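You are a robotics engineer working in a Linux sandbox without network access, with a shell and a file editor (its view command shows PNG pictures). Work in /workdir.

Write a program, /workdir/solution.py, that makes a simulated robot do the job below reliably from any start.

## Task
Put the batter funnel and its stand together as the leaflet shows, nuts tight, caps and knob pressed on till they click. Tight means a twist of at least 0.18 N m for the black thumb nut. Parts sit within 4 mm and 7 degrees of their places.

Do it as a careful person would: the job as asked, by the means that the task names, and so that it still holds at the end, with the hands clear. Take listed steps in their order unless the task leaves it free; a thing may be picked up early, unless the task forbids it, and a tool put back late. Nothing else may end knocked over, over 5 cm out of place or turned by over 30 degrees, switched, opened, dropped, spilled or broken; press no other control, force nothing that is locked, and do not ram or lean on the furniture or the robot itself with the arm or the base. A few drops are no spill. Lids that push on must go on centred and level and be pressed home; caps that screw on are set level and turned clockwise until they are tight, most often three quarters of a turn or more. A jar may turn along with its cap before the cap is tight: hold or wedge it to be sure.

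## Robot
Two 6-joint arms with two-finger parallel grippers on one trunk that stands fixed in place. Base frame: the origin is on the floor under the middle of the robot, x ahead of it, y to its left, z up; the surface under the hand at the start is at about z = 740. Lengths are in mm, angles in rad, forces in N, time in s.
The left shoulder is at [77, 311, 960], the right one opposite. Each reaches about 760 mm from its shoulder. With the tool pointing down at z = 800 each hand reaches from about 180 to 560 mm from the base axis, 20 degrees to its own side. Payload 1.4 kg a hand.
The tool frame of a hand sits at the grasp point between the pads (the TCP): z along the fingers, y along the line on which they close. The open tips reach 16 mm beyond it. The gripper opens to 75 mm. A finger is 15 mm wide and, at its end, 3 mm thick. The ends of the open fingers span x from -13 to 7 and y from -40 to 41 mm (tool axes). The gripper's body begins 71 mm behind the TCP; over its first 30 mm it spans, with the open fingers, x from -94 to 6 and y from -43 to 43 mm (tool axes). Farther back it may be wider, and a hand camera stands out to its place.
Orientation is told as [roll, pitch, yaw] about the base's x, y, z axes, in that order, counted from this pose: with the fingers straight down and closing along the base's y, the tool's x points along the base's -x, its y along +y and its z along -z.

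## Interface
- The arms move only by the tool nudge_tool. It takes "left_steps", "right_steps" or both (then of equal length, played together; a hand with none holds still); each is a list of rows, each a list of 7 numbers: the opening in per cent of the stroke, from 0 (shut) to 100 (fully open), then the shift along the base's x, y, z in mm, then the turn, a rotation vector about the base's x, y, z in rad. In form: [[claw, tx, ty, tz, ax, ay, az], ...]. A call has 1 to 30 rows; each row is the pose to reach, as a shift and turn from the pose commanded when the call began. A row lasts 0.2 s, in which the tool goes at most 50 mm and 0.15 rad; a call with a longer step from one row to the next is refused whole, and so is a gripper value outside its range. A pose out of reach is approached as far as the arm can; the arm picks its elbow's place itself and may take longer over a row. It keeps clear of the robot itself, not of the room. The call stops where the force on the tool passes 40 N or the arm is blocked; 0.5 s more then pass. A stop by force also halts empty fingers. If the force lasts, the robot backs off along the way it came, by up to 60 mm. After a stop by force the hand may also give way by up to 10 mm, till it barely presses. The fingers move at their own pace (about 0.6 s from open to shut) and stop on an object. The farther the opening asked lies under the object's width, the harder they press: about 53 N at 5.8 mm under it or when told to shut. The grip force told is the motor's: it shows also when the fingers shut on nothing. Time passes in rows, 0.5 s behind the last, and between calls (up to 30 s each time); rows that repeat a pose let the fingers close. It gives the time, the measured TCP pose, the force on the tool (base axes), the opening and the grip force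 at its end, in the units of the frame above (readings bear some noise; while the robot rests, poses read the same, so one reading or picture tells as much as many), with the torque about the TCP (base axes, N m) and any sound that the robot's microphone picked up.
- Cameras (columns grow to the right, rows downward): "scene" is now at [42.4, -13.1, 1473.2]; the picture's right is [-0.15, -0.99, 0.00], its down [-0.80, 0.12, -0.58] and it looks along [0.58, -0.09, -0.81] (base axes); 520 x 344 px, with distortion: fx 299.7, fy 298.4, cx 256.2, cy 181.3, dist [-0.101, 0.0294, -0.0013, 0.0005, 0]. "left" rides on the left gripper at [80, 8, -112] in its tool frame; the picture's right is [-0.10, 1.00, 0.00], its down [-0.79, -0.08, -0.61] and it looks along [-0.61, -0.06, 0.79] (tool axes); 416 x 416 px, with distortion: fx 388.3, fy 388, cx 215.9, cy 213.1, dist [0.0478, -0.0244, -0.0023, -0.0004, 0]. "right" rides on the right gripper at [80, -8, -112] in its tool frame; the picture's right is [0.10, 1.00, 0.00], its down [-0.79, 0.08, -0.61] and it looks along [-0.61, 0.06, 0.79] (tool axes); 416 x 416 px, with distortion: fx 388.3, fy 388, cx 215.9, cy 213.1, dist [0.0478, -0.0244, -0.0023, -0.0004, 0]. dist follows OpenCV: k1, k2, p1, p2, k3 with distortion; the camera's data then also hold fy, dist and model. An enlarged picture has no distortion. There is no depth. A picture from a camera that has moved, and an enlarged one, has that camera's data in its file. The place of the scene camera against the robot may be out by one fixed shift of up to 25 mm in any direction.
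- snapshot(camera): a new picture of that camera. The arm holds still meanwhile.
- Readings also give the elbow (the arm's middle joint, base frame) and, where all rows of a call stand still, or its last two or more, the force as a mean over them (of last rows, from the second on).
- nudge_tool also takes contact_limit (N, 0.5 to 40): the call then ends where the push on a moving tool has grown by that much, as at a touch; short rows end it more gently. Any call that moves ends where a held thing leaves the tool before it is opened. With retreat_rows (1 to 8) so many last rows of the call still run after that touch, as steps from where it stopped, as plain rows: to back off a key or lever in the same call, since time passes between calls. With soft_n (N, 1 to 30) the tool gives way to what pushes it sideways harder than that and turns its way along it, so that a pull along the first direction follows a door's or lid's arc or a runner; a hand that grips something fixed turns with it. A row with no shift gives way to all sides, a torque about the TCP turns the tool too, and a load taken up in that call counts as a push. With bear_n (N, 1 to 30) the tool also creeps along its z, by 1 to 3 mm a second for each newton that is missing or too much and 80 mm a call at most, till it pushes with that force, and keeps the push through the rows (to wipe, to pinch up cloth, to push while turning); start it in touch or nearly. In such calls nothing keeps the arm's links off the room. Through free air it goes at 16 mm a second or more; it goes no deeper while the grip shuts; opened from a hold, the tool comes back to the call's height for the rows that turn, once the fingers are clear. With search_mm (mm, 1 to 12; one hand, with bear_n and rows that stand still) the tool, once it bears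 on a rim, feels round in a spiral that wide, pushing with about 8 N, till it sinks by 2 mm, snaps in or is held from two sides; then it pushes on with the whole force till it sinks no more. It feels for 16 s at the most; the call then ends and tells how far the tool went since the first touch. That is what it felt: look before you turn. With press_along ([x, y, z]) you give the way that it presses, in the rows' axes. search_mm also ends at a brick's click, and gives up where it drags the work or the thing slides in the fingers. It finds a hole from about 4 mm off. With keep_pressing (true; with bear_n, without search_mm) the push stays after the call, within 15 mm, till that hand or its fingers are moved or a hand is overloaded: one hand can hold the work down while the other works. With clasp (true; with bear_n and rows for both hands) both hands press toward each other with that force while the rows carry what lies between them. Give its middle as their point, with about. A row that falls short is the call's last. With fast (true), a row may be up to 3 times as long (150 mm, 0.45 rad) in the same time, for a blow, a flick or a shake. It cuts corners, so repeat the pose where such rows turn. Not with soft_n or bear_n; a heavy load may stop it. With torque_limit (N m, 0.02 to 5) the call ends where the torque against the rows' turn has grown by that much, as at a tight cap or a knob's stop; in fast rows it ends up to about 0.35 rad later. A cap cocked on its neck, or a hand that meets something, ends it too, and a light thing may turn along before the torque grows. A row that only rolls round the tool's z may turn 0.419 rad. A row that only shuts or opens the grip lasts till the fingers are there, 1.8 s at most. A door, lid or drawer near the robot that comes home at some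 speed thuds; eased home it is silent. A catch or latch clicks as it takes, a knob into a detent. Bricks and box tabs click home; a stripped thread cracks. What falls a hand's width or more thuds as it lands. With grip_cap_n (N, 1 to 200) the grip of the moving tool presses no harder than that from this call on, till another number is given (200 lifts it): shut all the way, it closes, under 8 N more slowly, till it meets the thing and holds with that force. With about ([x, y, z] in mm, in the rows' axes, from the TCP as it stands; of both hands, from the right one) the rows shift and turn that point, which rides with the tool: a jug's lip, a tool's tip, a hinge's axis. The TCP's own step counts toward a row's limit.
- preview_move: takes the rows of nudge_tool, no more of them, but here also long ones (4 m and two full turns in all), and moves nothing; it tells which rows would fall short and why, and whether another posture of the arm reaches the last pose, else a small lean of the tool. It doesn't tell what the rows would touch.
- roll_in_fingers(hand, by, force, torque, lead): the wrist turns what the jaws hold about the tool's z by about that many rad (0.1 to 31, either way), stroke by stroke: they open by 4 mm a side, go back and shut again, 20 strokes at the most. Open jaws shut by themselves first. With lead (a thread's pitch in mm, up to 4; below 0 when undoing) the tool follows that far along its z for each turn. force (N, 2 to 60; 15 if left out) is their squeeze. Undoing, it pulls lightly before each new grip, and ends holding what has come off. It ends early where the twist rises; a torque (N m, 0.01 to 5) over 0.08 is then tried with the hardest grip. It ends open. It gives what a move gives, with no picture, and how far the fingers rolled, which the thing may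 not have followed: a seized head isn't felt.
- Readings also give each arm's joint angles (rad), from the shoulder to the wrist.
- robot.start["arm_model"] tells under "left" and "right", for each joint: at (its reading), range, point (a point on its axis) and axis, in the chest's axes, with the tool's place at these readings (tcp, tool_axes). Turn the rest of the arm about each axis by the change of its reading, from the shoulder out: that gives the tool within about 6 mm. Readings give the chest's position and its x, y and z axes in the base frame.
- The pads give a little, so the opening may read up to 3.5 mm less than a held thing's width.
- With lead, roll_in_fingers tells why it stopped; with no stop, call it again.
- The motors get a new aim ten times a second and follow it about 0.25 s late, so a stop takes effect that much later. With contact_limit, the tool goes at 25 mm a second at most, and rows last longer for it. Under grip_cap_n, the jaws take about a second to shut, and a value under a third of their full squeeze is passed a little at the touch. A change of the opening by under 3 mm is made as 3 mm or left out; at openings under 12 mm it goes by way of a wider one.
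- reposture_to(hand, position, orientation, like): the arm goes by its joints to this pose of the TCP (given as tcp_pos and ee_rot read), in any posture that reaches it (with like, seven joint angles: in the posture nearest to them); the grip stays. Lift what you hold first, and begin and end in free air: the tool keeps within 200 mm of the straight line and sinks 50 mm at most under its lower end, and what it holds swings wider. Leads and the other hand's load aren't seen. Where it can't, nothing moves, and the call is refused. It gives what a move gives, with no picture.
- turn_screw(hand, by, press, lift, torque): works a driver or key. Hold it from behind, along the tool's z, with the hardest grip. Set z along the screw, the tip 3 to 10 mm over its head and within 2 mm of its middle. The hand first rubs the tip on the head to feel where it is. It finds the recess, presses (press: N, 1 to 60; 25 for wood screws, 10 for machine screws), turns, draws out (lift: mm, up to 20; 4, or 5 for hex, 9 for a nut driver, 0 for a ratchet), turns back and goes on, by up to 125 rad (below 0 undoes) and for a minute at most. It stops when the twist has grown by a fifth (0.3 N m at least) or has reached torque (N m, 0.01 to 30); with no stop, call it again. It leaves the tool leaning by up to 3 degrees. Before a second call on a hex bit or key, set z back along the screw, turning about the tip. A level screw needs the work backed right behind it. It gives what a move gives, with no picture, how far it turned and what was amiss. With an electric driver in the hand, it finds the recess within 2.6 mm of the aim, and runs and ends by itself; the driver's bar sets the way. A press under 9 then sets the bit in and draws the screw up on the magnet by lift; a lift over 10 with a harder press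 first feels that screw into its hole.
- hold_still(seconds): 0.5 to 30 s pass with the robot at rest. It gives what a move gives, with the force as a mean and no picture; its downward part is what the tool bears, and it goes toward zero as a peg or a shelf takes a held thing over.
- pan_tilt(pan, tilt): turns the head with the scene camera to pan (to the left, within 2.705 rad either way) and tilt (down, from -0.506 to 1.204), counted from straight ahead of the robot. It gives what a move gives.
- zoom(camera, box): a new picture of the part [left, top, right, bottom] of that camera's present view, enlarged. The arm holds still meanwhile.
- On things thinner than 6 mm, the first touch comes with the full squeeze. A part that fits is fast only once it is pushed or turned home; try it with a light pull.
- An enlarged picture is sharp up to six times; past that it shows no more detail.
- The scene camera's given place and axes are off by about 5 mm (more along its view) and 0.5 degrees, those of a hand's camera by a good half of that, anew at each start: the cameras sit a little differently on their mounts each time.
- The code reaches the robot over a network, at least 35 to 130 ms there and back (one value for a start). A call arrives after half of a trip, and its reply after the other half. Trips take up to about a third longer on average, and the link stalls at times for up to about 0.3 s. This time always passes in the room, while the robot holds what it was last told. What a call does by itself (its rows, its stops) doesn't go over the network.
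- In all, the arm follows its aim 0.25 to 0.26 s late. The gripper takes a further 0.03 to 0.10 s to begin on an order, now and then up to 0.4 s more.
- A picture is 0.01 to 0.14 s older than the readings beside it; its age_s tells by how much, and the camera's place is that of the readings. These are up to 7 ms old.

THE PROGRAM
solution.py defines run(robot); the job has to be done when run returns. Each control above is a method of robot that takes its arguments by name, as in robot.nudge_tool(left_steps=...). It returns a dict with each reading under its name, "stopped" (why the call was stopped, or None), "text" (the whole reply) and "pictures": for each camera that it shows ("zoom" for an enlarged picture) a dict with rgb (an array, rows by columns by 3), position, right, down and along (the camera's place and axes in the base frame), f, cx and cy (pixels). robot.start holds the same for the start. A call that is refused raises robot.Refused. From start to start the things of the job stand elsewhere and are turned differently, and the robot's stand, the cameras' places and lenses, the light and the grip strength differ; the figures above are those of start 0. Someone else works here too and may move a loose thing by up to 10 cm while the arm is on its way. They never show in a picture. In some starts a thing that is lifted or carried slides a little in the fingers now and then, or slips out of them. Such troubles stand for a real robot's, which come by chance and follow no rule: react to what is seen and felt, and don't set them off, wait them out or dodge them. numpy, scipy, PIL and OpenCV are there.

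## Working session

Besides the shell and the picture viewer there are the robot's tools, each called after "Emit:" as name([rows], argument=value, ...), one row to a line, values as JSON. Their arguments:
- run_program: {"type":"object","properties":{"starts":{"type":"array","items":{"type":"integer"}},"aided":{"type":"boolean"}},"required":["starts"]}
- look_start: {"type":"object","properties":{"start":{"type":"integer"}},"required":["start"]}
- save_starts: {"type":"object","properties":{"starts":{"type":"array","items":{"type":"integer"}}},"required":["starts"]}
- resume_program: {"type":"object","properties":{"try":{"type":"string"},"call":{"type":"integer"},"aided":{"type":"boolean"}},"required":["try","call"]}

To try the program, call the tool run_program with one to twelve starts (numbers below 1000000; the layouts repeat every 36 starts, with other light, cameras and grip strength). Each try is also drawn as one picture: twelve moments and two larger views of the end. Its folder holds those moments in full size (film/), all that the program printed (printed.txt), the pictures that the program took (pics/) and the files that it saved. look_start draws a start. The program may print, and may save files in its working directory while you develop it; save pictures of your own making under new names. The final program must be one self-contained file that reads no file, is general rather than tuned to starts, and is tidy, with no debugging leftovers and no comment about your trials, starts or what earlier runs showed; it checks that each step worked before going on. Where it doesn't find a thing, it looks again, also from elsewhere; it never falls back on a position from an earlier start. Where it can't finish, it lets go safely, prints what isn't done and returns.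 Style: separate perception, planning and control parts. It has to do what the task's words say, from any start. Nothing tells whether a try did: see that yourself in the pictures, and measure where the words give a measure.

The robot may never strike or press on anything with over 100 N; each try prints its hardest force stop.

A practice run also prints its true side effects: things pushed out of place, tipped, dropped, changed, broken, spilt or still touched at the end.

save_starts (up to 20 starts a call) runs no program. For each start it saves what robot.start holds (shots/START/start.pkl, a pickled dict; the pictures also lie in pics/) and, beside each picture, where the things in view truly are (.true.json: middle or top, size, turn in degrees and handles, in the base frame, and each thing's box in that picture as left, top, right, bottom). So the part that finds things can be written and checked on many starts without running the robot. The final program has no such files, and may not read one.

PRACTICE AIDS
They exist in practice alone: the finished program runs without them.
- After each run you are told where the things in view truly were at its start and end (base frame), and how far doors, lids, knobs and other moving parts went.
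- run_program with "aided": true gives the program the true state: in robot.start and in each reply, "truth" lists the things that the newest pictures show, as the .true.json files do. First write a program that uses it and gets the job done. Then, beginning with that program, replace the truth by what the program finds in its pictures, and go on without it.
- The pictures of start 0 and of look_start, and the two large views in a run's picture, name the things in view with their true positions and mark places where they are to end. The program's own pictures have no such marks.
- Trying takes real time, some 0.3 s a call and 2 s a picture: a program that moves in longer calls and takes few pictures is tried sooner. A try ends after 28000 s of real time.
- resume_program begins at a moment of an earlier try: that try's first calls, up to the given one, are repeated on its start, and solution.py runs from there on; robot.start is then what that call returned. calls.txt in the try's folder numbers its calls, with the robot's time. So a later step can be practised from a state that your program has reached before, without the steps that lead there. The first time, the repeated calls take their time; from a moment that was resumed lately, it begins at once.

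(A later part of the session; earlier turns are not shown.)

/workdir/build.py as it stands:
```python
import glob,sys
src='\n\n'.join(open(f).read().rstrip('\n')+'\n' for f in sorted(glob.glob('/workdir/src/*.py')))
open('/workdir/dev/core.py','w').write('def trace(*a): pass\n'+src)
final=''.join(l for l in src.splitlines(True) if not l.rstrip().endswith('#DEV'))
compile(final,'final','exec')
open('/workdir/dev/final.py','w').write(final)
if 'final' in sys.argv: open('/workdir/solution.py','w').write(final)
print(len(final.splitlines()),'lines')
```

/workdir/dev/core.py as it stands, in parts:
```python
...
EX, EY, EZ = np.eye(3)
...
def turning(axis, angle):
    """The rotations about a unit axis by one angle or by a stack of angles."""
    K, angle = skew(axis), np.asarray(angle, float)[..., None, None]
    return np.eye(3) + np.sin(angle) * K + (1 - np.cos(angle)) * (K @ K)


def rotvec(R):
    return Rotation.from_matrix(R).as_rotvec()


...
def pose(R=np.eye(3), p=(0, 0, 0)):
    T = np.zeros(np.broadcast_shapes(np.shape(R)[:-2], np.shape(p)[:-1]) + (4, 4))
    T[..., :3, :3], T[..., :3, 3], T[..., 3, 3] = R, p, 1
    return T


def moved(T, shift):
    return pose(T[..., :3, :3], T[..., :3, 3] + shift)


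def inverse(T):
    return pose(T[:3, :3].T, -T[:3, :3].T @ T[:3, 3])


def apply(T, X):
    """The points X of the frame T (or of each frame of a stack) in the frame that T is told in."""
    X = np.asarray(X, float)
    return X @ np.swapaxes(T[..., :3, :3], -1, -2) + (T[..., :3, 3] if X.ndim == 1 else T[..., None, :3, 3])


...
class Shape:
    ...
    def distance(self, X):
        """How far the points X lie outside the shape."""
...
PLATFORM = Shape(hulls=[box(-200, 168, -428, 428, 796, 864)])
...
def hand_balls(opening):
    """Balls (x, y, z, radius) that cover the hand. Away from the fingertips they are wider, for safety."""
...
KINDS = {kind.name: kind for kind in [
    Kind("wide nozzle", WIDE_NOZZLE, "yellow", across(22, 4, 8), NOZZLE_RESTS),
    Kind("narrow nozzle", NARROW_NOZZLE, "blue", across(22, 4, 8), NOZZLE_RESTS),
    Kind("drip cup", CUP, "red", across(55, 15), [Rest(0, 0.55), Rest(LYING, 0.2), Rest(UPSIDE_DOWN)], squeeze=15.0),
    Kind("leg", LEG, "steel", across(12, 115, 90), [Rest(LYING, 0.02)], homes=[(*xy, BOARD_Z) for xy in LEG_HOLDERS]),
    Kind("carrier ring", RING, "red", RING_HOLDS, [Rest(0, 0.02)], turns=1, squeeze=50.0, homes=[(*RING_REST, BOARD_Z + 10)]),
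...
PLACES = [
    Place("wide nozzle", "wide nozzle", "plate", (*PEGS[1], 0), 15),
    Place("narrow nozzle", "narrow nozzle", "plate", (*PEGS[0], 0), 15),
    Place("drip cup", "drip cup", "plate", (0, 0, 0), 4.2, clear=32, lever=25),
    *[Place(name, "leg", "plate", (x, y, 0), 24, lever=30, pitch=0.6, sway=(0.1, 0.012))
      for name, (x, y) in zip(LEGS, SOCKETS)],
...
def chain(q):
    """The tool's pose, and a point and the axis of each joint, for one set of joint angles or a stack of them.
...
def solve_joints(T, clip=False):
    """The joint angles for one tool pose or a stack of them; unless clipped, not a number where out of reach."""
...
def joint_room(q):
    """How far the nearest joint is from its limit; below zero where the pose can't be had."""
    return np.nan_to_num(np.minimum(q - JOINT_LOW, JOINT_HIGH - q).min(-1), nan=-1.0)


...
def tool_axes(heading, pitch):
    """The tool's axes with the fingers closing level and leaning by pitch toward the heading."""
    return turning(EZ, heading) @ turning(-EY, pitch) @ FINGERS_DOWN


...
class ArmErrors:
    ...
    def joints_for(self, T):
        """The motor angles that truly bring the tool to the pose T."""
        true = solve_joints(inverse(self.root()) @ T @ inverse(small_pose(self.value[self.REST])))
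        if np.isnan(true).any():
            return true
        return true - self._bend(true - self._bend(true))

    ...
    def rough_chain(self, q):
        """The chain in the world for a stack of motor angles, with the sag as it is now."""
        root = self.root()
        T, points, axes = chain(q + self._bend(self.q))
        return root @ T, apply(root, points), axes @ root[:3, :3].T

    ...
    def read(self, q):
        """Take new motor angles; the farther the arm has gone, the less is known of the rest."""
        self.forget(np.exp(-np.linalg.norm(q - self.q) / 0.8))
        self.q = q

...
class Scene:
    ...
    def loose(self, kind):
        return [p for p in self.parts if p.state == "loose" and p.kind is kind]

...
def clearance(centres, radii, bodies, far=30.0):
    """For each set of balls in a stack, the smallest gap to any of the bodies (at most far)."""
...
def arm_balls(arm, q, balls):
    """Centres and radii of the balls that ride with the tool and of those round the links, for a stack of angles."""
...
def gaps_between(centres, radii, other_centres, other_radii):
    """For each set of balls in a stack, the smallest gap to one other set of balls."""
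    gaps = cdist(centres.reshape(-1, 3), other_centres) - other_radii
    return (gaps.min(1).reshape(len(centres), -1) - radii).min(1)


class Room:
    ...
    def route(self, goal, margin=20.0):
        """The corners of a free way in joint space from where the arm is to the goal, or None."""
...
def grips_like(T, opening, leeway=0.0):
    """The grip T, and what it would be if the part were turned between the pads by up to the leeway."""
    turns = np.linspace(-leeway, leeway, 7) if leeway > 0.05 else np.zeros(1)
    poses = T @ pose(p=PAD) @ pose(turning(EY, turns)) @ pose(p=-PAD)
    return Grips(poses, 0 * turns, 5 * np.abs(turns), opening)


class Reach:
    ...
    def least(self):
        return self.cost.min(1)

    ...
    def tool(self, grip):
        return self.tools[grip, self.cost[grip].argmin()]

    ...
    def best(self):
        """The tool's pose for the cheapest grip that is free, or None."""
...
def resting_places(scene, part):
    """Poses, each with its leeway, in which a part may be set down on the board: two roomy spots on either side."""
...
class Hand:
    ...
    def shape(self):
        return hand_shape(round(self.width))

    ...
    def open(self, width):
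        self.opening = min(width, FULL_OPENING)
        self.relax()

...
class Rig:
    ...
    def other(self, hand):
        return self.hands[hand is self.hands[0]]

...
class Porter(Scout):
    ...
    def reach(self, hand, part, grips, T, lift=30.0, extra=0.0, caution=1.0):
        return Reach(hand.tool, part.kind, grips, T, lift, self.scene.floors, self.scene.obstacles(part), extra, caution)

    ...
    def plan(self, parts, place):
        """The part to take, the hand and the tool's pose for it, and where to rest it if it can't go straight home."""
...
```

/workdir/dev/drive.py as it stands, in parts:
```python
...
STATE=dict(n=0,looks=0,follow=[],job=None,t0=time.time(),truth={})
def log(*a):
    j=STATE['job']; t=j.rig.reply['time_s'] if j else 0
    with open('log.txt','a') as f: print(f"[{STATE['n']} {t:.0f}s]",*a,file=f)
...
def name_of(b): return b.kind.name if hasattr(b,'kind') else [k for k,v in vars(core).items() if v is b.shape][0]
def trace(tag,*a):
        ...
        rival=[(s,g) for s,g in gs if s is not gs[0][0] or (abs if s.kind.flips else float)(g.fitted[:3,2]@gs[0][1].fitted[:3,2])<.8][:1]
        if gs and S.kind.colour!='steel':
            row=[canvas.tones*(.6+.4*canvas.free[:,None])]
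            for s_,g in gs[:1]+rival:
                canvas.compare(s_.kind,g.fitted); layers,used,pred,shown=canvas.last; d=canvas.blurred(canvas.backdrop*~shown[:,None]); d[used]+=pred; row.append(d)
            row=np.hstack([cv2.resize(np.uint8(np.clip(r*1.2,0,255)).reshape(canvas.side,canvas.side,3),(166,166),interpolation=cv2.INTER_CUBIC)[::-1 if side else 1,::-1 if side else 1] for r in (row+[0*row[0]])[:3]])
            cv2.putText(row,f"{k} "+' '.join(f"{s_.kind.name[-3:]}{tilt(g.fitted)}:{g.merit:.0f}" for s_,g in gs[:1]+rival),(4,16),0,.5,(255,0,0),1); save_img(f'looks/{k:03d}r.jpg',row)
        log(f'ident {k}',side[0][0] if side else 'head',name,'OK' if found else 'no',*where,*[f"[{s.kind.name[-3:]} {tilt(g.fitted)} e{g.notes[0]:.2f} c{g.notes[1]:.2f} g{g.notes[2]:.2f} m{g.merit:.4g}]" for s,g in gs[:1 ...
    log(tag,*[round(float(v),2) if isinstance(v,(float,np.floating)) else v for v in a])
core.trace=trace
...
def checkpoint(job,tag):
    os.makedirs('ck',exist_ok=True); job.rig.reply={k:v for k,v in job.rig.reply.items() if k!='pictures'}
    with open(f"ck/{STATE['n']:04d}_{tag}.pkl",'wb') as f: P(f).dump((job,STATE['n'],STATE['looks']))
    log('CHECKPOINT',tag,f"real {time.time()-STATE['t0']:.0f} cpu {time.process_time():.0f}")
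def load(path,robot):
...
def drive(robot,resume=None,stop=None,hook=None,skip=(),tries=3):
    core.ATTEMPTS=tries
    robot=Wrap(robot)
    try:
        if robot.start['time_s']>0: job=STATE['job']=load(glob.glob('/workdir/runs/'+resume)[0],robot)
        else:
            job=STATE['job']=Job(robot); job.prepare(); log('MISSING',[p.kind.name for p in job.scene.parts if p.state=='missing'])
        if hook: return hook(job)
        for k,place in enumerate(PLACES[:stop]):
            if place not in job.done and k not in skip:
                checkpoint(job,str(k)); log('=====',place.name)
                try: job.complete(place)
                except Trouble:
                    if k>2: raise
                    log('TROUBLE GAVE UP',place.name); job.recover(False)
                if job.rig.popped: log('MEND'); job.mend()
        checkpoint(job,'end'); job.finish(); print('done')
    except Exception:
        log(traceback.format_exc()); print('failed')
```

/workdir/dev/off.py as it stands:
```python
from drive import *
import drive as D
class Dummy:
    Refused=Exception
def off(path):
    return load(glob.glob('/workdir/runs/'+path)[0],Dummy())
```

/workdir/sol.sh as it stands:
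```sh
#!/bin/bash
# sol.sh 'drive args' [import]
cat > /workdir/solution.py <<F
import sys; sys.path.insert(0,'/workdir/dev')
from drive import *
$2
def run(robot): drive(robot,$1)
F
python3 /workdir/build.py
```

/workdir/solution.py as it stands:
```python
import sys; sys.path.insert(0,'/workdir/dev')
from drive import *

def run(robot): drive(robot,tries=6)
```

```bash
cd /workdir && python3 - <<'E'
import re
p='dev/drive.py'; s=open(p).read()
s=s.replace("""    log(tag,*[round(float(v),2)""","""    if tag=='TROUBLE': checkpoint(STATE['job'],'t')
    log(tag,*[round(float(v),2)""")
s=s.replace("""        if robot.start['time_s']>0: job=STATE['job']=load(glob.glob('/workdir/runs/'+resume)[0],robot)
""","""        if robot.start['time_s']>0:
            paths=[p for r in resume.split() for p in glob.glob('/workdir/runs/'+r)]
            def misfit(p):
                r=load(p,robot).rig.reply; return abs(r['time_s']-robot.start['time_s'])/10+sum(np.abs(np.subtract(r[k],robot.start[k])).sum() for k in('left_tcp_pos','right_tcp_pos'))
            path=min(paths,key=misfit); job=STATE['job']=load(path,robot); log('RESUMED',path)
""")
open(p,'w').write(s)
E
ls runs/036_start{0,6,7,15}/ck | tr '\n' ' '; ./sol.sh "resume='036_start6/ck/0442* 036_start15/ck/0210* 036_start7/ck/0615* 036_start0/ck/*_16.pkl',tries=1"; grep -E "plan|grip|TROUBLE" runs/036_start15/log.txt | tail -14; n=$(grep -n "=====" runs/036_start0/log.txt | tail -1 | cut -d: -f1); tail -n +$n runs/036_start0/log.txt | grep -E "=====|TROUBLE|plan|grip|STOPPED|TEXT|ident" | cut -c1-230 | head -30
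```

```text
runs/036_start0/ck: 0073_0.pkl 0120_1.pkl 0164_2.pkl 0243_3.pkl 0296_4.pkl 0346_5.pkl 0388_6.pkl 0427_7.pkl 0478_8.pkl 0528_9.pkl 0582_10.pkl 0623_11.pkl 0664_12.pkl 0701_13.pkl 0807_14.pkl 0986_15.pkl 1128_16.pkl  runs/036_start15/ck: 0096_0.pkl 0210_1.pkl  runs/036_start6/ck: 0071_0.pkl 0115_1.pkl 0163_2.pkl 0211_3.pkl 0276_4.pkl 0317_5.pkl 0357_6.pkl 0400_7.pkl 0442_8.pkl  runs/036_start7/ck: 0070_0.pkl 0107_1.pkl 0157_2.pkl 0200_3.pkl 0248_4.pkl 0291_5.pkl 0344_6.pkl 0388_7.pkl 0432_8.pkl 0470_9.pkl 0536_10.pkl 0576_11.pkl 0615_12.pkl 2836 lines
[232 264s] grip 19.8 28.9
[251 276s] plan narrow nozzle right 27.26 3.0 14.0 1.0 False [-100.  -180.   761.8] 113.0
[267 298s] grip 19.8 29.4
[288 317s] plan narrow nozzle left 20.63 30.0 14.0 1.0 False [-101.8  181.6  761.8] 110.0
[300 328s] plan narrow nozzle left 19.05 28.0 14.0 1.0 False [-103.3  181.5  763.3] 88.0
[310 341s] grip 19.8 28.1
[312 342s] TROUBLE narrow nozzle there is no room to set it down
[314 344s] TROUBLE narrow nozzle this grip doesn't reach its place
[315 344s] TROUBLE narrow nozzle there is no room to set it down
[317 346s] TROUBLE narrow nozzle this grip doesn't reach its place
[318 347s] TROUBLE narrow nozzle there is no room to set it down
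[320 348s] TROUBLE narrow nozzle this grip doesn't reach its place
[320 348s] TROUBLE GAVE UP narrow nozzle
    log('TROUBLE GAVE UP',place.name); job.recover(False)
[1128 1454s] ===== knob
[1130 1454s] plan knob right 17.51 20.0 14.0 1.0 False [-183.2   78.5  753. ] 88.0
[1132 1464s] ident 378 r knob OK [-184.    78.5  753.9] [nob 90 e0.79 c0.97 g4.33 m1.037e+04] [nob 91 e0.77 c0.97 g4.29 m9265]
[1133 1464s] TEXT right hand out of reach, approached as far as the arm can: row 4 (row 4: the arm would meet the robot's body; short by 8.0 mm and 0.017 rad)
[1134 1466s] TEXT right hand out of reach, approached as far as the arm can: row 1 (row 1: the arm would meet the robot's body; short by 10.0 mm and 0.017 rad)
[1135 1467s] TEXT right hand out of reach, approached as far as the arm can: row 1 (row 1: the arm would meet the robot's body; short by 11.0 mm and 0.017 rad)
[1136 1468s] TEXT right hand out of reach, approached as far as the arm can: row 1 (row 1: the arm would meet the robot's body; short by 10.0 mm and 0.017 rad)
[1137 1469s] TEXT right hand out of reach, approached as far as the arm can: row 1 (row 1: the arm would meet the robot's body; short by 10.0 mm and 0.017 rad)
[1138 1469s] TEXT right hand out of reach, approached as far as the arm can: row 1 (row 1: the arm would meet the robot's body; short by 10.0 mm and 0.017 rad)
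[1141 1471s] TEXT right hand out of reach, approached as far as the arm can: row 1 (row 1: the arm would meet the robot's body; short by 4.0 mm and 0.0 rad)
[1142 1472s] TEXT right hand out of reach, approached as far as the arm can: row 1 (row 1: the arm would meet the robot's body; short by 4.0 mm and 0.0 rad)
[1143 1473s] TEXT right hand out of reach, approached as far as the arm can: row 1 (row 1: the arm would meet the robot's body; short by 4.0 mm and 0.0 rad)
[1144 1474s] TEXT right hand out of reach, approached as far as the arm can: row 1 (row 1: the arm would meet the robot's body; short by 4.0 mm and 0.0 rad)
[1145 1474s] TEXT right hand out of reach, approached as far as the arm can: row 1 (row 1: the arm would meet the robot's body; short by 5.0 mm and 0.017 rad)
[1146 1475s] TEXT right hand out of reach, approached as far as the arm can: row 1 (row 1: the arm would meet the robot's body; short by 9.0 mm and 0.035 rad)
[1147 1476s] TEXT right hand out of reach, approached as far as the arm can: row 1 (row 1: the arm would meet the robot's body; short by 13.0 mm and 0.017 rad)
[1148 1478s] grip 0.0 40.4
[1151 1481s] TROUBLE knob the fingers missed it
[1155 1483s] plan knob right 16.73 19.0 14.0 1.0 False [-183.1   76.1  755.9] 89.0
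[1157 1486s] ident 382 r knob OK [-181.4   75.9  755.7] [nob 85 e0.77 c0.96 g4.24 m1.015e+04] [nob 90 e0.81 c0.97 g4.26 m9270]
[1164 1493s] grip 24.9 52.8
[1166 1494s] TROUBLE knob the right arm has no free way
[1168 1507s] TROUBLE knob the right arm has no free way
[1170 1518s] TROUBLE knob this grip doesn't reach its place
[1172 1520s] TROUBLE knob the right arm has no free way
[1174 1531s] TROUBLE knob this grip doesn't reach its place
```

Emit:
resume_program(try="036_start6", call=442)

```text
start 6: the program ran to its end; ended at 450 s after 18 calls; force stops 0; side effects: dropper cap is still touched; picture: runs/037_start6/film.png
truly, at the start (base frame, mm): stand leg middle [560.0, 239.0, 828.0], turned -90.0 degrees; drip cup middle [505.0, 140.0, 763.0], turned -90.0 degrees; narrow nozzle middle [320.0, -175.0, 763.0], turned -90.0 degrees; wide nozzle middle [353.0, -221.0, 763.0], turned -176.0 degrees; carrier ring middle [413.0, 280.0, 785.0], turned -90.0 degrees; steel batter funnel middle [500.0, -390.0, 815.0], turned 79.0 degrees; valve rod middle [550.0, -185.0, 832.0], turned -90.0 degrees; valve spring middle [261.0, -419.0, 746.0], turned -94.0 degrees; valve bridge middle [390.0, -340.0, 765.0], turned -90.0 degrees; leg cap middle [261.0, 42.0, 749.0], turned 88.0 degrees; leg cap middle [239.0, 209.0, 747.0], turned -157.0 degrees; leg cap middle [593.0, 122.0, 759.0], turned -62.0 degrees; black thumb nut middle [320.0, -300.0, 759.0], turned -90.0 degrees; black thumb nut middle [282.0, -384.0, 759.0], turned 9.0 degrees; valve knob middle [279.0, -128.0, 763.0], turned -19.0 degrees; enamel foot plate middle [422.0, -30.0, 771.0], turned -90.0 degrees
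truly, at the end (base frame, mm): stand leg middle [381.0, 24.0, 842.0], turned -135.0 degrees; stand leg middle [511.0, -30.0, 842.0], turned -120.0 degrees; stand leg middle [381.0, -84.0, 842.0], turned -119.0 degrees; drip cup middle [434.0, -31.0, 777.0], turned -119.0 degrees; carrier ring middle [443.0, -31.0, 925.0], turned -90.0 degrees; steel batter funnel middle [500.0, -390.0, 815.0], turned 79.0 degrees; valve rod middle [550.0, -185.0, 832.0], turned -90.0 degrees; valve spring middle [261.0, -419.0, 746.0], turned -94.0 degrees; valve bridge middle [390.0, -340.0, 765.0], turned -90.0 degrees; leg cap middle [261.0, 42.0, 749.0], turned 88.0 degrees; leg cap middle [236.0, 210.0, 778.0], turned -158.0 degrees; leg cap middle [511.0, -30.0, 916.0], turned -76.0 degrees; black thumb nut middle [282.0, -384.0, 759.0], turned 9.0 degrees; enamel foot plate middle [423.0, -30.0, 771.0], turned -90.0 degrees; bamboo parts board middle [435.0, -30.0, 758.0], turned -90.0 degrees
cap on the left leg: the right arm has no free way
failed
```

Emit:
resume_program(try="036_start15", call=210)

```text
start 15: the program ran to its end; ended at 755 s after 555 calls; force stops 0; side effects: none; picture: runs/038_start15/film.png
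truly, at the start (base frame, mm): stand leg middle [510.0, 255.0, 828.0], turned -90.0 degrees; stand leg middle [510.0, 197.0, 828.0], turned -90.0 degrees; stand leg middle [510.0, 139.0, 828.0], turned -90.0 degrees; drip cup middle [490.0, 72.0, 763.0], turned 17.0 degrees; narrow nozzle middle [190.0, -440.0, 749.0], turned 48.0 degrees; wide nozzle middle [190.0, -108.0, 749.0], turned -99.0 degrees; carrier ring middle [363.0, 180.0, 785.0], turned -90.0 degrees; steel batter funnel middle [500.0, -452.0, 815.0], turned -42.0 degrees; valve rod middle [500.0, -285.0, 832.0], turned -90.0 degrees; valve spring middle [196.0, -222.0, 746.0], turned 71.0 degrees; valve bridge middle [340.0, -440.0, 765.0], turned -90.0 degrees; leg cap middle [243.0, -76.0, 759.0], turned 83.0 degrees; leg cap middle [248.0, 145.0, 759.0], turned -39.0 degrees; black thumb nut middle [285.0, -402.0, 759.0], turned -84.0 degrees; black thumb nut middle [291.0, -558.0, 759.0], turned -64.0 degrees; valve knob middle [454.0, -304.0, 763.0], turned 133.0 degrees
truly, at the end (base frame, mm): stand leg middle [331.0, -184.0, 842.0], turned -134.0 degrees; stand leg middle [461.0, -130.0, 842.0], turned -120.0 degrees; stand leg middle [331.0, -76.0, 842.0], turned -135.0 degrees; drip cup middle [384.0, -130.0, 777.0], turned -14.0 degrees; narrow nozzle middle [287.0, -106.0, 777.0], turned -56.0 degrees; wide nozzle middle [287.0, -155.0, 777.0], turned 7.0 degrees; carrier ring middle [394.0, -130.0, 925.0], turned -90.0 degrees; steel batter funnel middle [500.0, -452.0, 815.0], turned -43.0 degrees; valve rod middle [500.0, -285.0, 832.0], turned -90.0 degrees; valve spring middle [196.0, -222.0, 746.0], turned 71.0 degrees; valve bridge middle [340.0, -440.0, 765.0], turned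 -90.0 degrees; leg cap middle [331.0, -76.0, 916.0], turned 38.0 degrees; leg cap middle [461.0, -130.0, 916.0], turned -100.0 degrees; black thumb nut middle [285.0, -402.0, 759.0], turned -84.0 degrees; black thumb nut middle [291.0, -558.0, 759.0], turned -64.0 degrees; valve knob middle [454.0, -304.0, 763.0], turned 133.0 degrees
cap on the right leg: no hand can bring it to its place
failed
```

```bash
cd /workdir; grep -h "TEXT" runs/0*/log.txt | grep -v heard | sed -E 's/^\[[0-9]+ [0-9]+s\] //; s/[0-9.]+/N/g' | sort | uniq -c | sort -rn | head; sed -n 1,82p src/c_kinematics.py; grep -n "PLATFORM" src/b_shapes.py
```

```text
     35 TEXT right hand out of reach, approached as far as the arm can: row N (row N: the arm would meet the robot's body; short by N mm and N rad)
      3 TEXT left hand out of reach, approached as far as the arm can: row N (row N: the arm would meet the robot's body; short by N mm and N rad)
# ======================================================================================
# Model of an arm: yaw, shoulder, elbow, wrist pitch, wrist lean, roll
# ======================================================================================

SHOULDER_OUT, UPPER_ARM, FOREARM, WRIST_DROP = 20.0, 264.0, (245.0, 60.0), 74.0
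WRIST_TO_TCP = np.array([-44.0, 0.0, -166.3])
FINGERS_DOWN = np.diag([-1.0, 1.0, -1.0])
JOINT_LOW = np.array([-2.0, -1.535, 0.42, -1.535, -1.535, -2.059])
JOINT_HIGH = np.array([2.0, 2.059, 3.054, 1.535, 1.535, 2.059])


def chain(q):
    """The tool's pose, and a point and the axis of each joint, for one set of joint angles or a stack of them.

    They are told about the point where the yaw axis is at the shoulder's height.
    """
    yaw = turning(EZ, q[..., 0])
    upper = yaw @ turning(EY, q[..., 1])
    lower = upper @ turning(EY, q[..., 2])
    pitched = lower @ turning(EY, q[..., 3] - np.pi)
    hand = pitched @ turning(EX, q[..., 4]) @ turning(EZ, q[..., 5])
    shoulder = SHOULDER_OUT * yaw[..., 0]
    elbow = shoulder + UPPER_ARM * upper[..., 2]
    wrist = elbow + FOREARM[0] * lower[..., 2] - FOREARM[1] * lower[..., 0]
    knuckle = wrist - WRIST_DROP * pitched[..., 2]
    points = np.stack([0 * shoulder, shoulder, elbow, wrist, knuckle, knuckle], -2)
    axes = np.stack([yaw[..., 2], yaw[..., 1], yaw[..., 1], yaw[..., 1], pitched[..., 0], hand[..., 2]], -2)
    return pose(hand @ FINGERS_DOWN, knuckle + hand @ WRIST_TO_TCP), points, axes


def solve_joints(T, clip=False):
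    """The joint angles for one tool pose or a stack of them; unless clipped, not a number where out of reach."""
    hand = T[..., :3, :3] @ FINGERS_DOWN
    knuckle = T[..., :3, 3] - hand @ WRIST_TO_TCP
    yaw = np.arctan2(knuckle[..., 1], knuckle[..., 0])
    c, s = np.cos(yaw)[..., None], np.sin(yaw)[..., None]
    out, across = c * hand[..., 0, :] + s * hand[..., 1, :], c * hand[..., 1, :] - s * hand[..., 0, :]
    pitch = np.arctan2(out[..., 2], hand[..., 2, 2])
    r = np.hypot(knuckle[..., 0], knuckle[..., 1]) + WRIST_DROP * np.sin(pitch) - SHOULDER_OUT
    z = knuckle[..., 2] + WRIST_DROP * np.cos(pitch)
    forearm = np.hypot(*FOREARM)
    cosine = (r * r + z * z - UPPER_ARM ** 2 - forearm ** 2) / (2 * UPPER_ARM * forearm)
    bend = np.arccos(np.where(np.abs(cosine) <= 1, cosine, np.sign(cosine) if clip else np.nan))
    shoulder = np.arctan2(r, z) - np.arctan2(forearm * np.sin(bend), UPPER_ARM + forearm * np.cos(bend))
    elbow = bend + np.arctan2(FOREARM[1], FOREARM[0])
    return np.stack([yaw, shoulder, elbow, pitch + np.pi - shoulder - elbow,
                     -np.arcsin(np.clip(across[..., 2], -1, 1)), np.arctan2(across[..., 0], across[..., 1])], -1)


def travel(a, b):
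    """The length of the tool's way between two sets of joint angles at its fastest, 1 rad counting as 335 mm."""
    T = chain(np.linspace(a, b, 7))[0]
    turns = np.arccos(np.clip(((T[1:, :3, :3] * T[:-1, :3, :3]).sum((1, 2)) - 1) / 2, -1, 1))
    return 6 * max(np.linalg.norm(np.diff(T[:, :3, 3], axis=0), axis=1).max(), 335 * turns.max())


def joint_room(q):
    """How far the nearest joint is from its limit; below zero where the pose can't be had."""
    return np.nan_to_num(np.minimum(q - JOINT_LOW, JOINT_HIGH - q).min(-1), nan=-1.0)


def jacobian(q, at):
    """The shift of a point (told in the tool's frame) and the tool's turn for a turn of each joint."""
    T, points, axes = chain(q)
    return np.c_[np.cross(axes, apply(T, at) - points), axes].T


def weight_torques(q):
    """What the arm's own weight asks of each joint (N m)."""
    T, points, axes = chain(q)
    masses = [(1.2, points[1:3].mean(0), 1), (1.0, points[2:4].mean(0), 2), (0.45, points[3], 2),
              (0.4, points[4], 3), (0.7, apply(T, [-40, 0, -90]), 5)]
    total = np.zeros(6)
    for mass, centre, last in masses:
        arm = centre - points[:last + 1]
        total[:last + 1] += mass * 9.81e-3 * (arm[:, 0] * axes[:last + 1, 1] - arm[:, 1] * axes[:last + 1, 0])
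    return total


def tool_axes(heading, pitch):
    """The tool's axes with the fingers closing level and leaning by pitch toward the heading."""
    return turning(EZ, heading) @ turning(-EY, pitch) @ FINGERS_DOWN
74:PLATFORM = Shape(hulls=[box(-200, 168, -428, 428, 796, 864)])
```

```bash
cd /workdir && cat solution.py && ls runs | tail -4 && ls runs/037_start6/ck runs/038_start15/ck | tr '\n' ' '; echo; grep -E "=====|TROUBLE|plan|grip|STOPPED|TEXT|ident" runs/037_start6/log.txt | cut -c1-190; n=$(grep -n "=====" runs/038_start15/log.txt | tail -1 | cut -d: -f1); tail -n +$n runs/038_start15/log.txt | grep -E "=====|TROUBLE|plan|grip|STOPPED|TEXT|ident" | cut -c1-190 | head; cat dev/t15.py
```

```text
import sys; sys.path.insert(0,'/workdir/dev')
from drive import *

def run(robot): drive(robot,resume='036_start6/ck/0442* 036_start15/ck/0210* 036_start7/ck/0615* 036_start0/ck/*_16.pkl',tries=1)
036_start6
036_start7
037_start6
038_start15
runs/037_start6/ck: 0442_8.pkl 0460_t.pkl  runs/038_start15/ck: 0210_1.pkl 0392_2.pkl 0442_3.pkl 0504_4.pkl 0549_5.pkl 0593_6.pkl 0636_7.pkl 0679_8.pkl 0721_9.pkl 0765_t.pkl 
[442 428s] ===== cap on the left leg
[448 428s] plan cap right 19.92 40.0 14.0 1.0 False [-198.3  237.2  746.8] 180.0
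[451 442s] ident 206 r cap OK [-198.3  238.6  750.8] [cap 178 e0.80 c0.76 g4.36 m4796] [cap 90 e0.69 c0.80 g4.06 m3866]
[458 449s] grip 15.7 54.9
[460 450s] TROUBLE cap on the left leg the right arm has no free way
[721 726s] ===== cap on the right leg
[729 740s] ident 310 r cap no
[730 740s] ident 311 r thumb nut OK [ -93.8 -430.1  760.1] [nut 1 e0.61 c0.61 g2.71 m9009] [nut 180 e0.57 c0.58 g1.85 m5786]
[759 747s] ident 324 head cap no [-170.2  -96.2  749. ] [cap 90 e0.37 c0.15 g1.20 m411] [cap 90 e0.35 c0.05 g0.74 m245.2]
[760 747s] ident 325 head cap no [-170.  -145.1  749. ] [cap 90 e0.45 c0.11 g1.42 m486.9] [cap 106 e0.63 c0.23 g0.87 m308.3]
[761 747s] ident 326 head cap no [-170.6   -7.9  750.9] [cap 42 e0.35 c0.15 g1.31 m432.6] [cap 90 e0.34 c0.15 g1.25 m425.1]
[762 747s] ident 327 head cap no [-169.9  -37.7  748.9] [cap 90 e0.37 c0.13 g1.27 m432.4] [cap 106 e0.67 c0.23 g0.73 m260.1]
[763 747s] ident 328 head cap no [-170.6  -76.5  751.2] [cap 35 e0.40 c0.12 g1.20 m397] [cap 123 e0.43 c0.19 g0.96 m325.8]
[764 747s] ident 329 head cap no [-170.7  134.7  750.9] [cap 38 e0.37 c0.08 g1.19 m384.6] [cap 106 e0.68 c0.19 g0.68 m241.2]
[765 747s] ident 330 head cap OK [ -53.6 -372.8  760.9] [cap 90 e0.89 c0.49 g1.13 m464.5] [cap 180 e0.61 c0.52 g0.86 m338.6]
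from off import *
def why(job,part,T=None,lift=30.,caution=1.,spare=14.):
    grips=grips_for(part.kind,spare); T=part.T if T is None else T
    print(part.kind.name,apply(T,part.shape.middle),'base',apply(inverse(job.rig.base.T),apply(T,part.shape.middle)),'tilt',np.degrees(np.arccos(T[2,2])).round())
    for hand in job.rig.hands:
        r=job.reach(hand,part,grips,T,lift=lift,caution=caution)
        tools=r.tools; ok=np.isfinite(grips.cost)[:,None]&(tools[...,2,2]<.3)
        q=hand.tool.rough_joints_for(tools); j=ok&(joint_room(q)>.1)&(joint_room(hand.tool.rough_joints_for(moved(tools,lift*EZ)))>.1)
        a=np.isfinite(r.cost)
        for g in range(len(r.cost)): r.check(g)
        b=np.isfinite(r.cost)
        print(' ',hand.side,'down',ok.sum(),'joints',j.sum(),'floors',a.sum(),'all',b.sum(),'pitches',sorted(set(np.degrees(grips.pitch[b.any(1)]).round().astype(int).tolist())))
if __name__=='__main__':
    job=off('025_start11/ck/*_9.pkl'); part=job.scene.loose(KINDS['cap'])[0]; why(job,part)
    for T,l in resting_places(job.scene,part)[:10]: why(job,part,T)
    why(job,part,job.scene.target(PLACES[9]))
    job=off('021_start15/ck/*_0.pkl')
    for p in job.scene.known():
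        if not p.kind.large: why(job,p)
```

```bash
cd /workdir/dev && cat > t30.py <<'E'
from off import *
import sys
def worst(job,hand,q):
    room=job.room(hand); c,r=arm_balls(hand.tool,np.array([q]),room.balls); out=[]
    for b in room.bodies:
        g=clearance(c,r,[b])[0]
        if g<25: out.append((name_of(b),round(g,1)))
    return out, round(gaps_between(c,r,*room.other)[0]-10,1)
job=off(sys.argv[1]); hand=[h for h in job.rig.hands if h.load][0]; part=hand.load
print(hand.side,hand.tool.q,hand.T[:3,3],'here',worst(job,hand,hand.tool.q),'other',job.rig.other(hand).tool.q)
print('grip',inverse(part.value)[:3,2],apply(part.value,part.shape.middle))
for T,l in resting_places(job.scene,part):
    r=job.reach(hand,part,grips_like(inverse(part.value),hand.span,l),T,caution=.3); tool=r.best()
    if tool is not None:
        q=hand.tool.joints_for(moved(tool,28*EZ)); t=time.time(); c=job.room(hand).route(q)
        print(apply(T,part.shape.middle),round(T[2,2],1),round(r.least.min(),1),q,worst(job,hand,q),None if c is None else len(c),round(time.time()-t,1))
E
python3 t30.py '037_start6/ck/0460_t.pkl'; sed -n 60,92p ../src/b_shapes.py
```

```text
right [1.2 0.8 1.6 0.1 0.3 0.3] [-198.1  229.6  793.7] here ([('PLATFORM', np.float64(19.8)), ('LOW_CLUTTER', np.float64(0.9))], np.float64(161.9)) other [ 0.8 -0.   1.6  1.2  0.   0. ]
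grip [0.  0.6 0.8] [ 0.7 -0.1 13.5]
[-50.  180.  760.9] 0.0 3.3 [ 1.2  1.   1.3  0.5 -0.5  2. ] ([('LOW_CLUTTER', np.float64(4.2))], np.float64(174.2)) 2 0.2
[-100.  -340.   760.9] 0.0 3.0 [-0.8  0.3  2.5  0.3  0.6 -1.6] ([('LOW_CLUTTER', np.float64(2.8))], np.float64(553.6)) 2 1.1
[-100.  -340.   760.9] 0.0 1.6 [-0.7  0.8  1.8  1.   0.5 -0.8] ([('bridge', np.float64(17.8)), ('LOW_CLUTTER', np.float64(4.5))], np.float64(584.8)) None 3.0
BRIDGE = Shape([(x, y, [(3.3, 20), (3.3, 0), (7.6, 0), (7.6, 20)]) for x, y in STUDS]
               + [(x, y, [(3.6, 25), (3.6, 26.05), (0, 26.05)]) for x, y in [(0, 0), *STUDS]],
               [prism(rounded_box(-13, 13, -88.3, 88.3, 11), 19.2, BRIDGE_TOP)])

BOARD = Shape(hulls=[prism(rounded_box(-160, 160, -430, 430, 12), TABLE_Z, BOARD_Z)])
HOLDERS = Shape([(x, y, tube(7.1, 13.9, BOARD_Z, BOARD_Z + 21.5)) for x, y in LEG_HOLDERS]
                + [(*ROD_HOLDER, tube(6, 13, BOARD_Z, BOARD_Z + 19.6)),
                   (*FUNNEL_HOLDER, tube(8.9, 24, BOARD_Z, BOARD_Z + 22.7))],
                [box(RING_REST[0] + x - 3.8, RING_REST[0] + x + 3.8, RING_REST[1] - 74, RING_REST[1] + 74,
                     BOARD_Z, BOARD_Z + 10) for x in (-38, 33.5)])
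TABLE = Shape(hulls=[box(TABLE_EDGE, 500, -720, 720, TABLE_Z - 40, TABLE_Z)])
TOWEL = Shape(hulls=[box(25, 340, 490, 690, TABLE_Z, TABLE_Z + 50)])
LEAFLET = Shape(hulls=[box(200, 400, -260, 300, TABLE_Z, TABLE_Z + 1) + box(280, 400, -260, 300, 1060, 1061)])
LOW_CLUTTER, TALL_CLUTTER = (Shape(hulls=[box(TABLE_EDGE, 500, -720, 720, TABLE_Z - 40, BOARD_Z + height)]) for height in (22, 125))
PLATFORM = Shape(hulls=[box(-200, 168, -428, 428, 796, 864)])

# A finger as (z, x of its slanted front edge, thickness); its back edge is straight.
FINGER_SECTIONS = np.array([(16, -5, 3), (-18, -33.5, 8.5), (-37, -52, 17), (-47, -71, 21),
                            (-55, -94, 25), (-72, -94, 25)], float)
FINGER_BACK = 7.0
PAD = np.array([1.0, 0.0, 9.0])
FULL_OPENING = 75.0
OPEN_FINGERTIPS = Shape(hulls=[[(x, side * (FULL_OPENING / 2 + y), z)
                                for z, xs, ys in ((16, (-5.4, 6.5), (0.2, 3.0)), (-18, (-33.5, 7.5), (0.95, 8.5)))
                                for x in xs for y in ys] for side in (1, -1)])


LIMBS = [lathed([(0, -30), (50, -30), (50, 110), (80, 150), (80, 335), (0, 335)]),
         lathed([(0, -30), (58, -30), (58, 290), (0, 290)]), lathed([(0, -45), (60, -45), (95, 30), (95, 100), (0, 100)])]


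@lru_cache(None)
def hand_shape(opening):
```

```bash
cd /workdir && grep -c "robot's body" runs/0*/log.txt | grep -v ":0"; grep "robot's body" runs/036_start{4,13,16}/log.txt | cut -c1-40,105-200; sed -n 1133,1134p runs/036_start0/calls.txt | cut -c1-300; ls runs/036_start0 runs/036_start0/pics | head -20; ./sol.sh "resume='036_start0/ck/*_16.pkl',tries=1"
```

```text
runs/032_start15/log.txt:26
runs/034_start15/log.txt:5
runs/034_start16/log.txt:2
runs/034_start6/log.txt:1
runs/034_start8/log.txt:2
runs/035_start0/log.txt:1
runs/035_start1/log.txt:1
runs/035_start13/log.txt:1
runs/035_start15/log.txt:4
runs/035_start16/log.txt:1
runs/035_start6/log.txt:1
runs/036_start0/log.txt:13
runs/036_start13/log.txt:1
runs/036_start15/log.txt:4
runs/036_start16/log.txt:1
runs/036_start4/log.txt:1
runs/036_start6/log.txt:1
runs/036_start4/log.txt:[491 481s] TEXT (row 8: the arm would meet the robot's body; short by 24.0 mm and 0.087 rad) | heard: snap, pop
runs/036_start13/log.txt:[56 66s] TEXT lrow 7: the arm would meet the robot's body; short by 18.0 mm and 0.105 rad)
runs/036_start16/log.txt:[68 92s] TEXT r(row 7: the arm would meet the robot's body; short by 8.0 mm and 0.052 rad)
1133 1466.2 s nudge_tool
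1134 1467.0 s nudge_tool
runs/036_start0:
calls.txt
ck
film
film.png
log.txt
looks
pics
printed.txt
solution.py

runs/036_start0/pics:
000_left.json
000_left.png
000_right.json
000_right.png
000_scene.json
000_scene.png
002_left.json
002_left.png
2836 lines
```

Emit:
resume_program(try="036_start0", call=1128)

```text
start 0: the program ran to its end; ended at 1483 s after 23 calls; force stops 0; side effects: none; picture: runs/039_start0/film.png
truly, at the start (base frame, mm): stand leg middle [560.0, 355.0, 828.0], turned -90.0 degrees; stand leg middle [560.0, 297.0, 828.0], turned -90.0 degrees; stand leg middle [560.0, 239.0, 828.0], turned -90.0 degrees; drip cup middle [490.0, 120.0, 763.0], turned -157.0 degrees; narrow nozzle middle [533.0, -229.0, 763.0], turned 108.0 degrees; wide nozzle middle [362.0, -195.0, 763.0], turned 40.0 degrees; carrier ring middle [413.0, 280.0, 785.0], turned -90.0 degrees; steel batter funnel middle [503.0, -379.0, 815.0], turned 81.0 degrees; valve rod middle [550.0, -185.0, 832.0], turned -90.0 degrees; valve spring middle [472.0, -229.0, 765.0], turned -170.0 degrees; valve bridge middle [390.0, -340.0, 765.0], turned -90.0 degrees; leg cap middle [613.0, 283.0, 747.0], turned -24.0 degrees; leg cap middle [278.0, -149.0, 759.0], turned 98.0 degrees; leg cap middle [330.0, 128.0, 759.0], turned -122.0 degrees; black thumb nut middle [320.0, -300.0, 759.0], turned -90.0 degrees; black thumb nut middle [323.0, -413.0, 759.0], turned -42.0 degrees
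truly, at the end (base frame, mm): stand leg middle [382.0, -84.0, 842.0], turned -149.0 degrees; carrier ring middle [444.0, -30.0, 925.0], turned -90.0 degrees; steel batter funnel middle [434.0, -30.0, 866.0], turned 90.0 degrees; valve rod middle [434.0, -29.0, 885.0], turned -75.0 degrees; valve bridge middle [435.0, -29.0, 925.0], turned 90.0 degrees; leg cap middle [511.0, -29.0, 916.0], turned -157.0 degrees; black thumb nut middle [435.0, -106.0, 945.0], turned -45.0 degrees; black thumb nut middle [435.0, 46.0, 945.0], turned 33.0 degrees; valve knob middle [252.0, 49.0, 753.0], turned -94.0 degrees; enamel foot plate middle [423.0, -30.0, 771.0], turned -90.0 degrees; bamboo parts board middle [435.0, -30.0, 758.0], turned -90.0 degrees
knob: the fingers missed it
failed
```

```bash
cd /workdir/dev && cat > t31.py <<'E'
from off import *
job=off('036_start0/ck/*_16.pkl'); place=PLACES[16]; parts=job.scene.loose(KINDS['knob'])
part,hand,tool,rests=job.plan(parts,place)
q=hand.tool.joints_for(tool); print(q, apply(inverse(job.rig.base.T),tool[:3,3]))
c,r=arm_balls(hand.tool,np.array([q]),hand_balls(40)); c=apply(inverse(job.rig.base.T),c[0]); g=PLATFORM.distance(c)-r
for k in np.argsort(g)[:6]: print(k,len(g),c[k],r[k],g[k].round(1))
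print(apply(inverse(job.rig.base.T),hand.tool.rough_chain(q)[1]))
E
python3 t31.py; rm -f log.txt
cat > h_prev.py <<'E'
from drive import *
def hook(job):
    rig=job.rig; R=rig.robot.r; rng=np.random.default_rng(1); out=[]
    for hand in rig.hands:
        start=chain(hand.aim)[0]; n=0
        while n<260:
            p=np.array([rng.uniform(170,330),rng.uniform(-500,500),rng.uniform(745,900)])-hand.foot
            T=pose(tool_axes(rng.uniform(-np.pi,np.pi),rng.uniform(-.3,1.3))@turning(EX,rng.normal()*.1),p); q=solve_joints(T)
            if not joint_room(q)>.1: continue
            Tw=hand.tool.rough_chain(q)[0]
            c,r=arm_balls(hand.tool,np.array([q]),hand_balls(round(hand.width))); g=clearance(c,r,[job.scene.platform],far=100)[0]
            if not -10<g<45: continue
            up=moved(T,[90,0,60]); 
            if not joint_room(solve_joints(up))>.05: continue
            rows=[[hand.opening/75*100,*(X[:3,3]-start[:3,3]),*rotvec(X[:3,:3]@start[:3,:3].T)] for X in (moved(up,[0,0,40]),up,T)]
            try: rep=R.preview_move(**{hand.side+'_steps':np.array(rows).tolist()})
            except R.Refused as e: log('refused',e); continue
            n+=1; out.append((hand.side,hand.foot,q,hand.width,g,rep['text']))
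    pickle.dump(out,open('prev.pkl','wb'))
E
cd ..; ./sol.sh "resume='036_start0/ck/0073*',hook=hook" "from h_prev import hook"
```

```text
[1.1 0.9 1.3 1.1 0.1 1.9] [257.   50.5 761. ]
74 122 [189.   42.  845.3] 16.1 4.9
87 122 [192.5  46.9 865.5] 17.0 7.5
75 122 [192.9 104.5 827.8] 16.1 8.8
86 122 [193.8  68.  859.6] 17.0 8.8
85 122 [195.1  89.2 853.7] 17.0 10.1
107 122 [202.3  83.5 875.7] 24.0 10.3
[[  69.9 -297.9  957.6]
 [  78.3 -279.8  957.6]
 [ 167.1  -86.1 1113.5]
 [ 262.1  117.3  998.5]
 [ 252.3   95.2  928.5]
 [ 252.3   95.2  928.5]]
2836 lines
```

Emit:
resume_program(try="036_start0", call=73)

```text
start 0: the program ran to its end; ended at 161 s after 520 calls; force stops 0; side effects: none; picture: runs/040_start0/film.png
truly, at the start (base frame, mm): stand leg middle [560.0, 355.0, 828.0], turned -90.0 degrees; stand leg middle [560.0, 297.0, 828.0], turned -90.0 degrees; stand leg middle [560.0, 239.0, 828.0], turned -90.0 degrees; drip cup middle [490.0, 120.0, 763.0], turned -157.0 degrees; narrow nozzle middle [533.0, -229.0, 763.0], turned 108.0 degrees; wide nozzle middle [362.0, -195.0, 763.0], turned 40.0 degrees; carrier ring middle [413.0, 280.0, 785.0], turned -90.0 degrees; steel batter funnel middle [503.0, -379.0, 815.0], turned 81.0 degrees; valve rod middle [550.0, -185.0, 832.0], turned -90.0 degrees; valve spring middle [472.0, -229.0, 765.0], turned -170.0 degrees; valve bridge middle [390.0, -340.0, 765.0], turned -90.0 degrees; leg cap middle [613.0, 283.0, 747.0], turned -24.0 degrees; leg cap middle [278.0, -149.0, 759.0], turned 98.0 degrees; leg cap middle [330.0, 128.0, 759.0], turned -122.0 degrees; black thumb nut middle [320.0, -300.0, 759.0], turned -90.0 degrees; black thumb nut middle [323.0, -413.0,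 759.0], turned -42.0 degrees
truly, at the end (base frame, mm): stand leg middle [560.0, 355.0, 828.0], turned -90.0 degrees; stand leg middle [560.0, 297.0, 828.0], turned -90.0 degrees; stand leg middle [560.0, 239.0, 828.0], turned -90.0 degrees; drip cup middle [490.0, 120.0, 763.0], turned -157.0 degrees; narrow nozzle middle [533.0, -229.0, 763.0], turned 108.0 degrees; wide nozzle middle [362.0, -195.0, 763.0], turned 40.0 degrees; carrier ring middle [413.0, 280.0, 785.0], turned -90.0 degrees; steel batter funnel middle [503.0, -379.0, 815.0], turned 81.0 degrees; valve rod middle [550.0, -185.0, 832.0], turned -90.0 degrees; valve spring middle [472.0, -229.0, 765.0], turned -170.0 degrees; valve bridge middle [390.0, -340.0, 765.0], turned -90.0 degrees; leg cap middle [613.0, 283.0, 747.0], turned -24.0 degrees; leg cap middle [278.0, -149.0, 759.0], turned 98.0 degrees; leg cap middle [330.0, 128.0, 759.0], turned -122.0 degrees; black thumb nut middle [320.0, -300.0, 759.0], turned -90.0 degrees; valve knob middle [252.0, 49.0, 753.0], turned -94.0 degrees
```

```bash
cd /workdir/dev && cat > t32.py <<'E'
from off import *
import re,collections
out=pickle.load(open('../runs/040_start0/prev.pkl','rb'))
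print(collections.Counter(re.sub(r'[0-9.]+','N',o[5])[:200] for o in out).most_common(5))
rows=[]
for side,foot,q,w,g,text in out:
    m=re.search(r"row 3: ([^;]*); short by ([0-9.]+) mm",text); rows.append((g,m.group(1) if m else None,float(m.group(2)) if m else 0))
g=np.array([r[0] for r in rows]); bad=np.array([r[1] is not None and 'body' in r[1] for r in rows]); sh=np.array([r[2] for r in rows])
for a in range(-10,45,5):
    k=(g>=a)&(g<a+5); print(a,k.sum(),bad[k].sum(),np.median(sh[k&bad]) if (k&bad).any() else '')
E
python3 t32.py
```

```text
[('every row is in reach', 417), ('right hand would fall short: row N, N, N (row N: joint N at its end (N is at the shoulder); short by N mm and N rad; another posture of the arm reaches the last pose)', 19), ('left hand would fall short: row N, N, N (row N: the arm would meet the other arm; short by N mm and N rad; another posture of the arm reaches the last pose)', 10), ('left hand would fall short: row N (row N: the arm would meet the other arm; short by N mm and N rad; another posture of the arm reaches the last pose)', 8), ("right hand would fall short: row N (row N: the arm would meet the robot's body; short by N mm and N rad; no clear posture reaches the last pose from here; it does with the tool turned by [-N, N, -N] r", 8)]
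-10 51 17 11.0
-5 52 10 13.0
0 74 1 3.0
5 42 1 42.0
10 35 1 42.0
15 57 2 39.5
20 50 2 83.5
25 49 0 
30 55 1 48.0
35 26 0 
40 29 0 
```

```bash
cd /workdir/dev && cat >> t32.py <<'E'
print('nominal')
res=[]
for side,foot,q,w,g,text in out:
    if 'every row' not in text and not re.search(r"short: row 3 \(row 3: the arm would meet the robot's body",text): continue
    T=moved(chain(q)[0],foot); b=hand_balls(round(w)); d=PLATFORM.distance(apply(T,b[:,:3]))-b[:,3]; k=d.argmin()
    m=re.search(r"short by ([0-9.]+) mm",text); res.append((d[k],g,'every' not in text,float(m.group(1)) if m else 0,*b[k],*apply(T,b[k,:3])))
res=np.array(res)
for a in range(-25,45,5):
    k=(res[:,0]>=a)&(res[:,0]<a+5); print(a,k.sum(),res[k,2].sum())
print(res[res[:,2]>0][np.argsort(-res[res[:,2]>0,0])][:14].round())
job=off('036_start0/ck/*_16.pkl'); h=job.rig.hands[1]; q=h.tool.joints_for(job.plan(job.scene.loose(KINDS['knob']),PLACES[16])[2])
T=moved(chain(q)[0],h.foot); b=hand_balls(40); print((PLATFORM.distance(apply(T,b[:,:3]))-b[:,3]).min(),T[:3,3],h.foot)
E
python3 t32.py | sed -n '/nominal/,$p'; rm -f log.txt; sed -n '/^class ArmErrors/,$p' ../src/d_belief.py
```

```text
nominal
-25 0 0.0
-20 9 7.0
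-15 13 6.0
-10 32 11.0
-5 51 3.0
0 40 0.0
5 33 2.0
10 47 0.0
15 37 2.0
20 45 2.0
25 40 1.0
30 41 1.0
35 25 0.0
40 27 0.0
[[  30.   31.    1.   48.    4.   41.   -3.    3.  201.  382.  892.]
 [  25.   21.    1.   86.    4.  -41.   -3.    3.  197. -366.  890.]
 [  22.   24.    1.   81.    5.  -40.    4.    2.  193.  223.  889.]
 [  22.   19.    1.   75.    5.  -40.    4.    2.  188. -331.  888.]
 [  17.   15.    1.    4.   -6.   50.  -60.   16.  201.  410.  883.]
 [  15.   13.    1.   42.   -5.   39.   14.    2.  143. -297.  881.]
 [   7.    6.    1.   42.    5.   39.   14.    2.  174.  420.  872.]
 [   6.   -2.    1.   17.    5.  -39.   14.    2.  148. -436.  842.]
 [  -4.   -1.    1.   11.  -18.  -41.   -3.    3.  160.  427.  863.]
 [  -5.   -5.    1.   48.   -0.   45.  -31.    9.  172.  299.  861.]
 [  -5.   -6.    1.   84.    3.  -41.  -11.    4.  167.  175.  860.]
 [  -5.   -9.    1.    5.    5.  -39.   14.    2.  164.  101.  843.]
 [  -6.   -5.    1.   19.   86.    0. -119.   26.  171.   17.  776.]
 [  -6.    0.    1.    3.   86.    0. -119.   26.  188.  172.  818.]]
-3.846532948179636 [246.7  63.  764.4] [  60.  -299.9  960.1]
class ArmErrors:
    """Where the tool truly is for given motor angles.

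    The errors are a shift and a tilt of the arm's foot, the joints' offsets, their give under the arm's
    weight, and a small rest that is renewed as the arm travels.
    """

    SHIFT, TILT, OFFSET, SAG, REST = slice(0, 3), slice(3, 6), slice(6, 12), slice(12, 18), slice(18, 24)
    REST_SPREAD = spread(0.5, 0.0015)

    def __init__(self, belief, base, foot, q):
        self.belief, self.base, self.foot, self.q = belief, base, foot, q
        self.value = np.zeros(24)
        sigma = np.r_[[12.0] * 3, [0.002] * 3, 0.012, 0.015, 0.02, 0.06, 0.04, 0.05,
                      0, 0.002, 0.002, 0.01, 0.01, 0, np.sqrt(np.diag(self.REST_SPREAD))]
        self.at = belief.enlist(self, np.diag(sigma ** 2))
        self._memo = (None, None, None, None)

    @staticmethod
    def changed(value, change):
        return value + change

    def root(self):
        return self.base.T @ pose(rot(self.value[self.TILT]), self.foot + self.value[self.SHIFT])

    def _bend(self, q):
        return self.value[self.OFFSET] + self.value[self.SAG] * weight_torques(q)

    def pose_at(self, q):
        return self.root() @ chain(q + self._bend(q))[0] @ small_pose(self.value[self.REST])

    def joints_for(self, T):
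        """The motor angles that truly bring the tool to the pose T."""
        true = solve_joints(inverse(self.root()) @ T @ inverse(small_pose(self.value[self.REST])))
        if np.isnan(true).any():
            return true
        return true - self._bend(true - self._bend(true))

    def rough_joints_for(self, poses):
        """As joints_for, but for a stack of poses and with the sag as it is now."""
        return solve_joints(inverse(self.root()) @ poses) - self._bend(self.q)

    def rough_chain(self, q):
        """The chain in the world for a stack of motor angles, with the sag as it is now."""
        root = self.root()
        T, points, axes = chain(q + self._bend(self.q))
        return root @ T, apply(root, points), axes @ root[:3, :3].T

    @property
    def T(self):
        key = (self.value, self.q, self.base.value)
        if any(a is not b for a, b in zip(key, self._memo)):
            self._memo = (*key, self.pose_at(self.q))
        return self._memo[3]

    def sensitivity(self):
        root = self.root()
        _, points, axes = chain(self.q + self._bend(self.q))
        joints = adjoint(root) @ np.c_[np.cross(points, axes), axes].T
        M = self.base.sensitivity()
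        M[:, self.at] = np.c_[adjoint(root), joints, joints * weight_torques(self.q), adjoint(self.T)]
        return M

    def read(self, q):
        """Take new motor angles; the farther the arm has gone, the less is known of the rest."""
        self.forget(np.exp(-np.linalg.norm(q - self.q) / 0.8))
        self.q = q

    def forget(self, keep, scale=1.0):
        at = slice(self.at.start + self.REST.start, self.at.stop)
        rows = np.zeros((6, len(self.belief.P)))
        rows[:, at] = keep * np.eye(6)
        self.belief.redefine(at, rows, (1 - keep ** 2) * scale ** 2 * self.REST_SPREAD)
        self.value = np.r_[self.value[:self.REST.start], keep * self.value[self.REST]]
```

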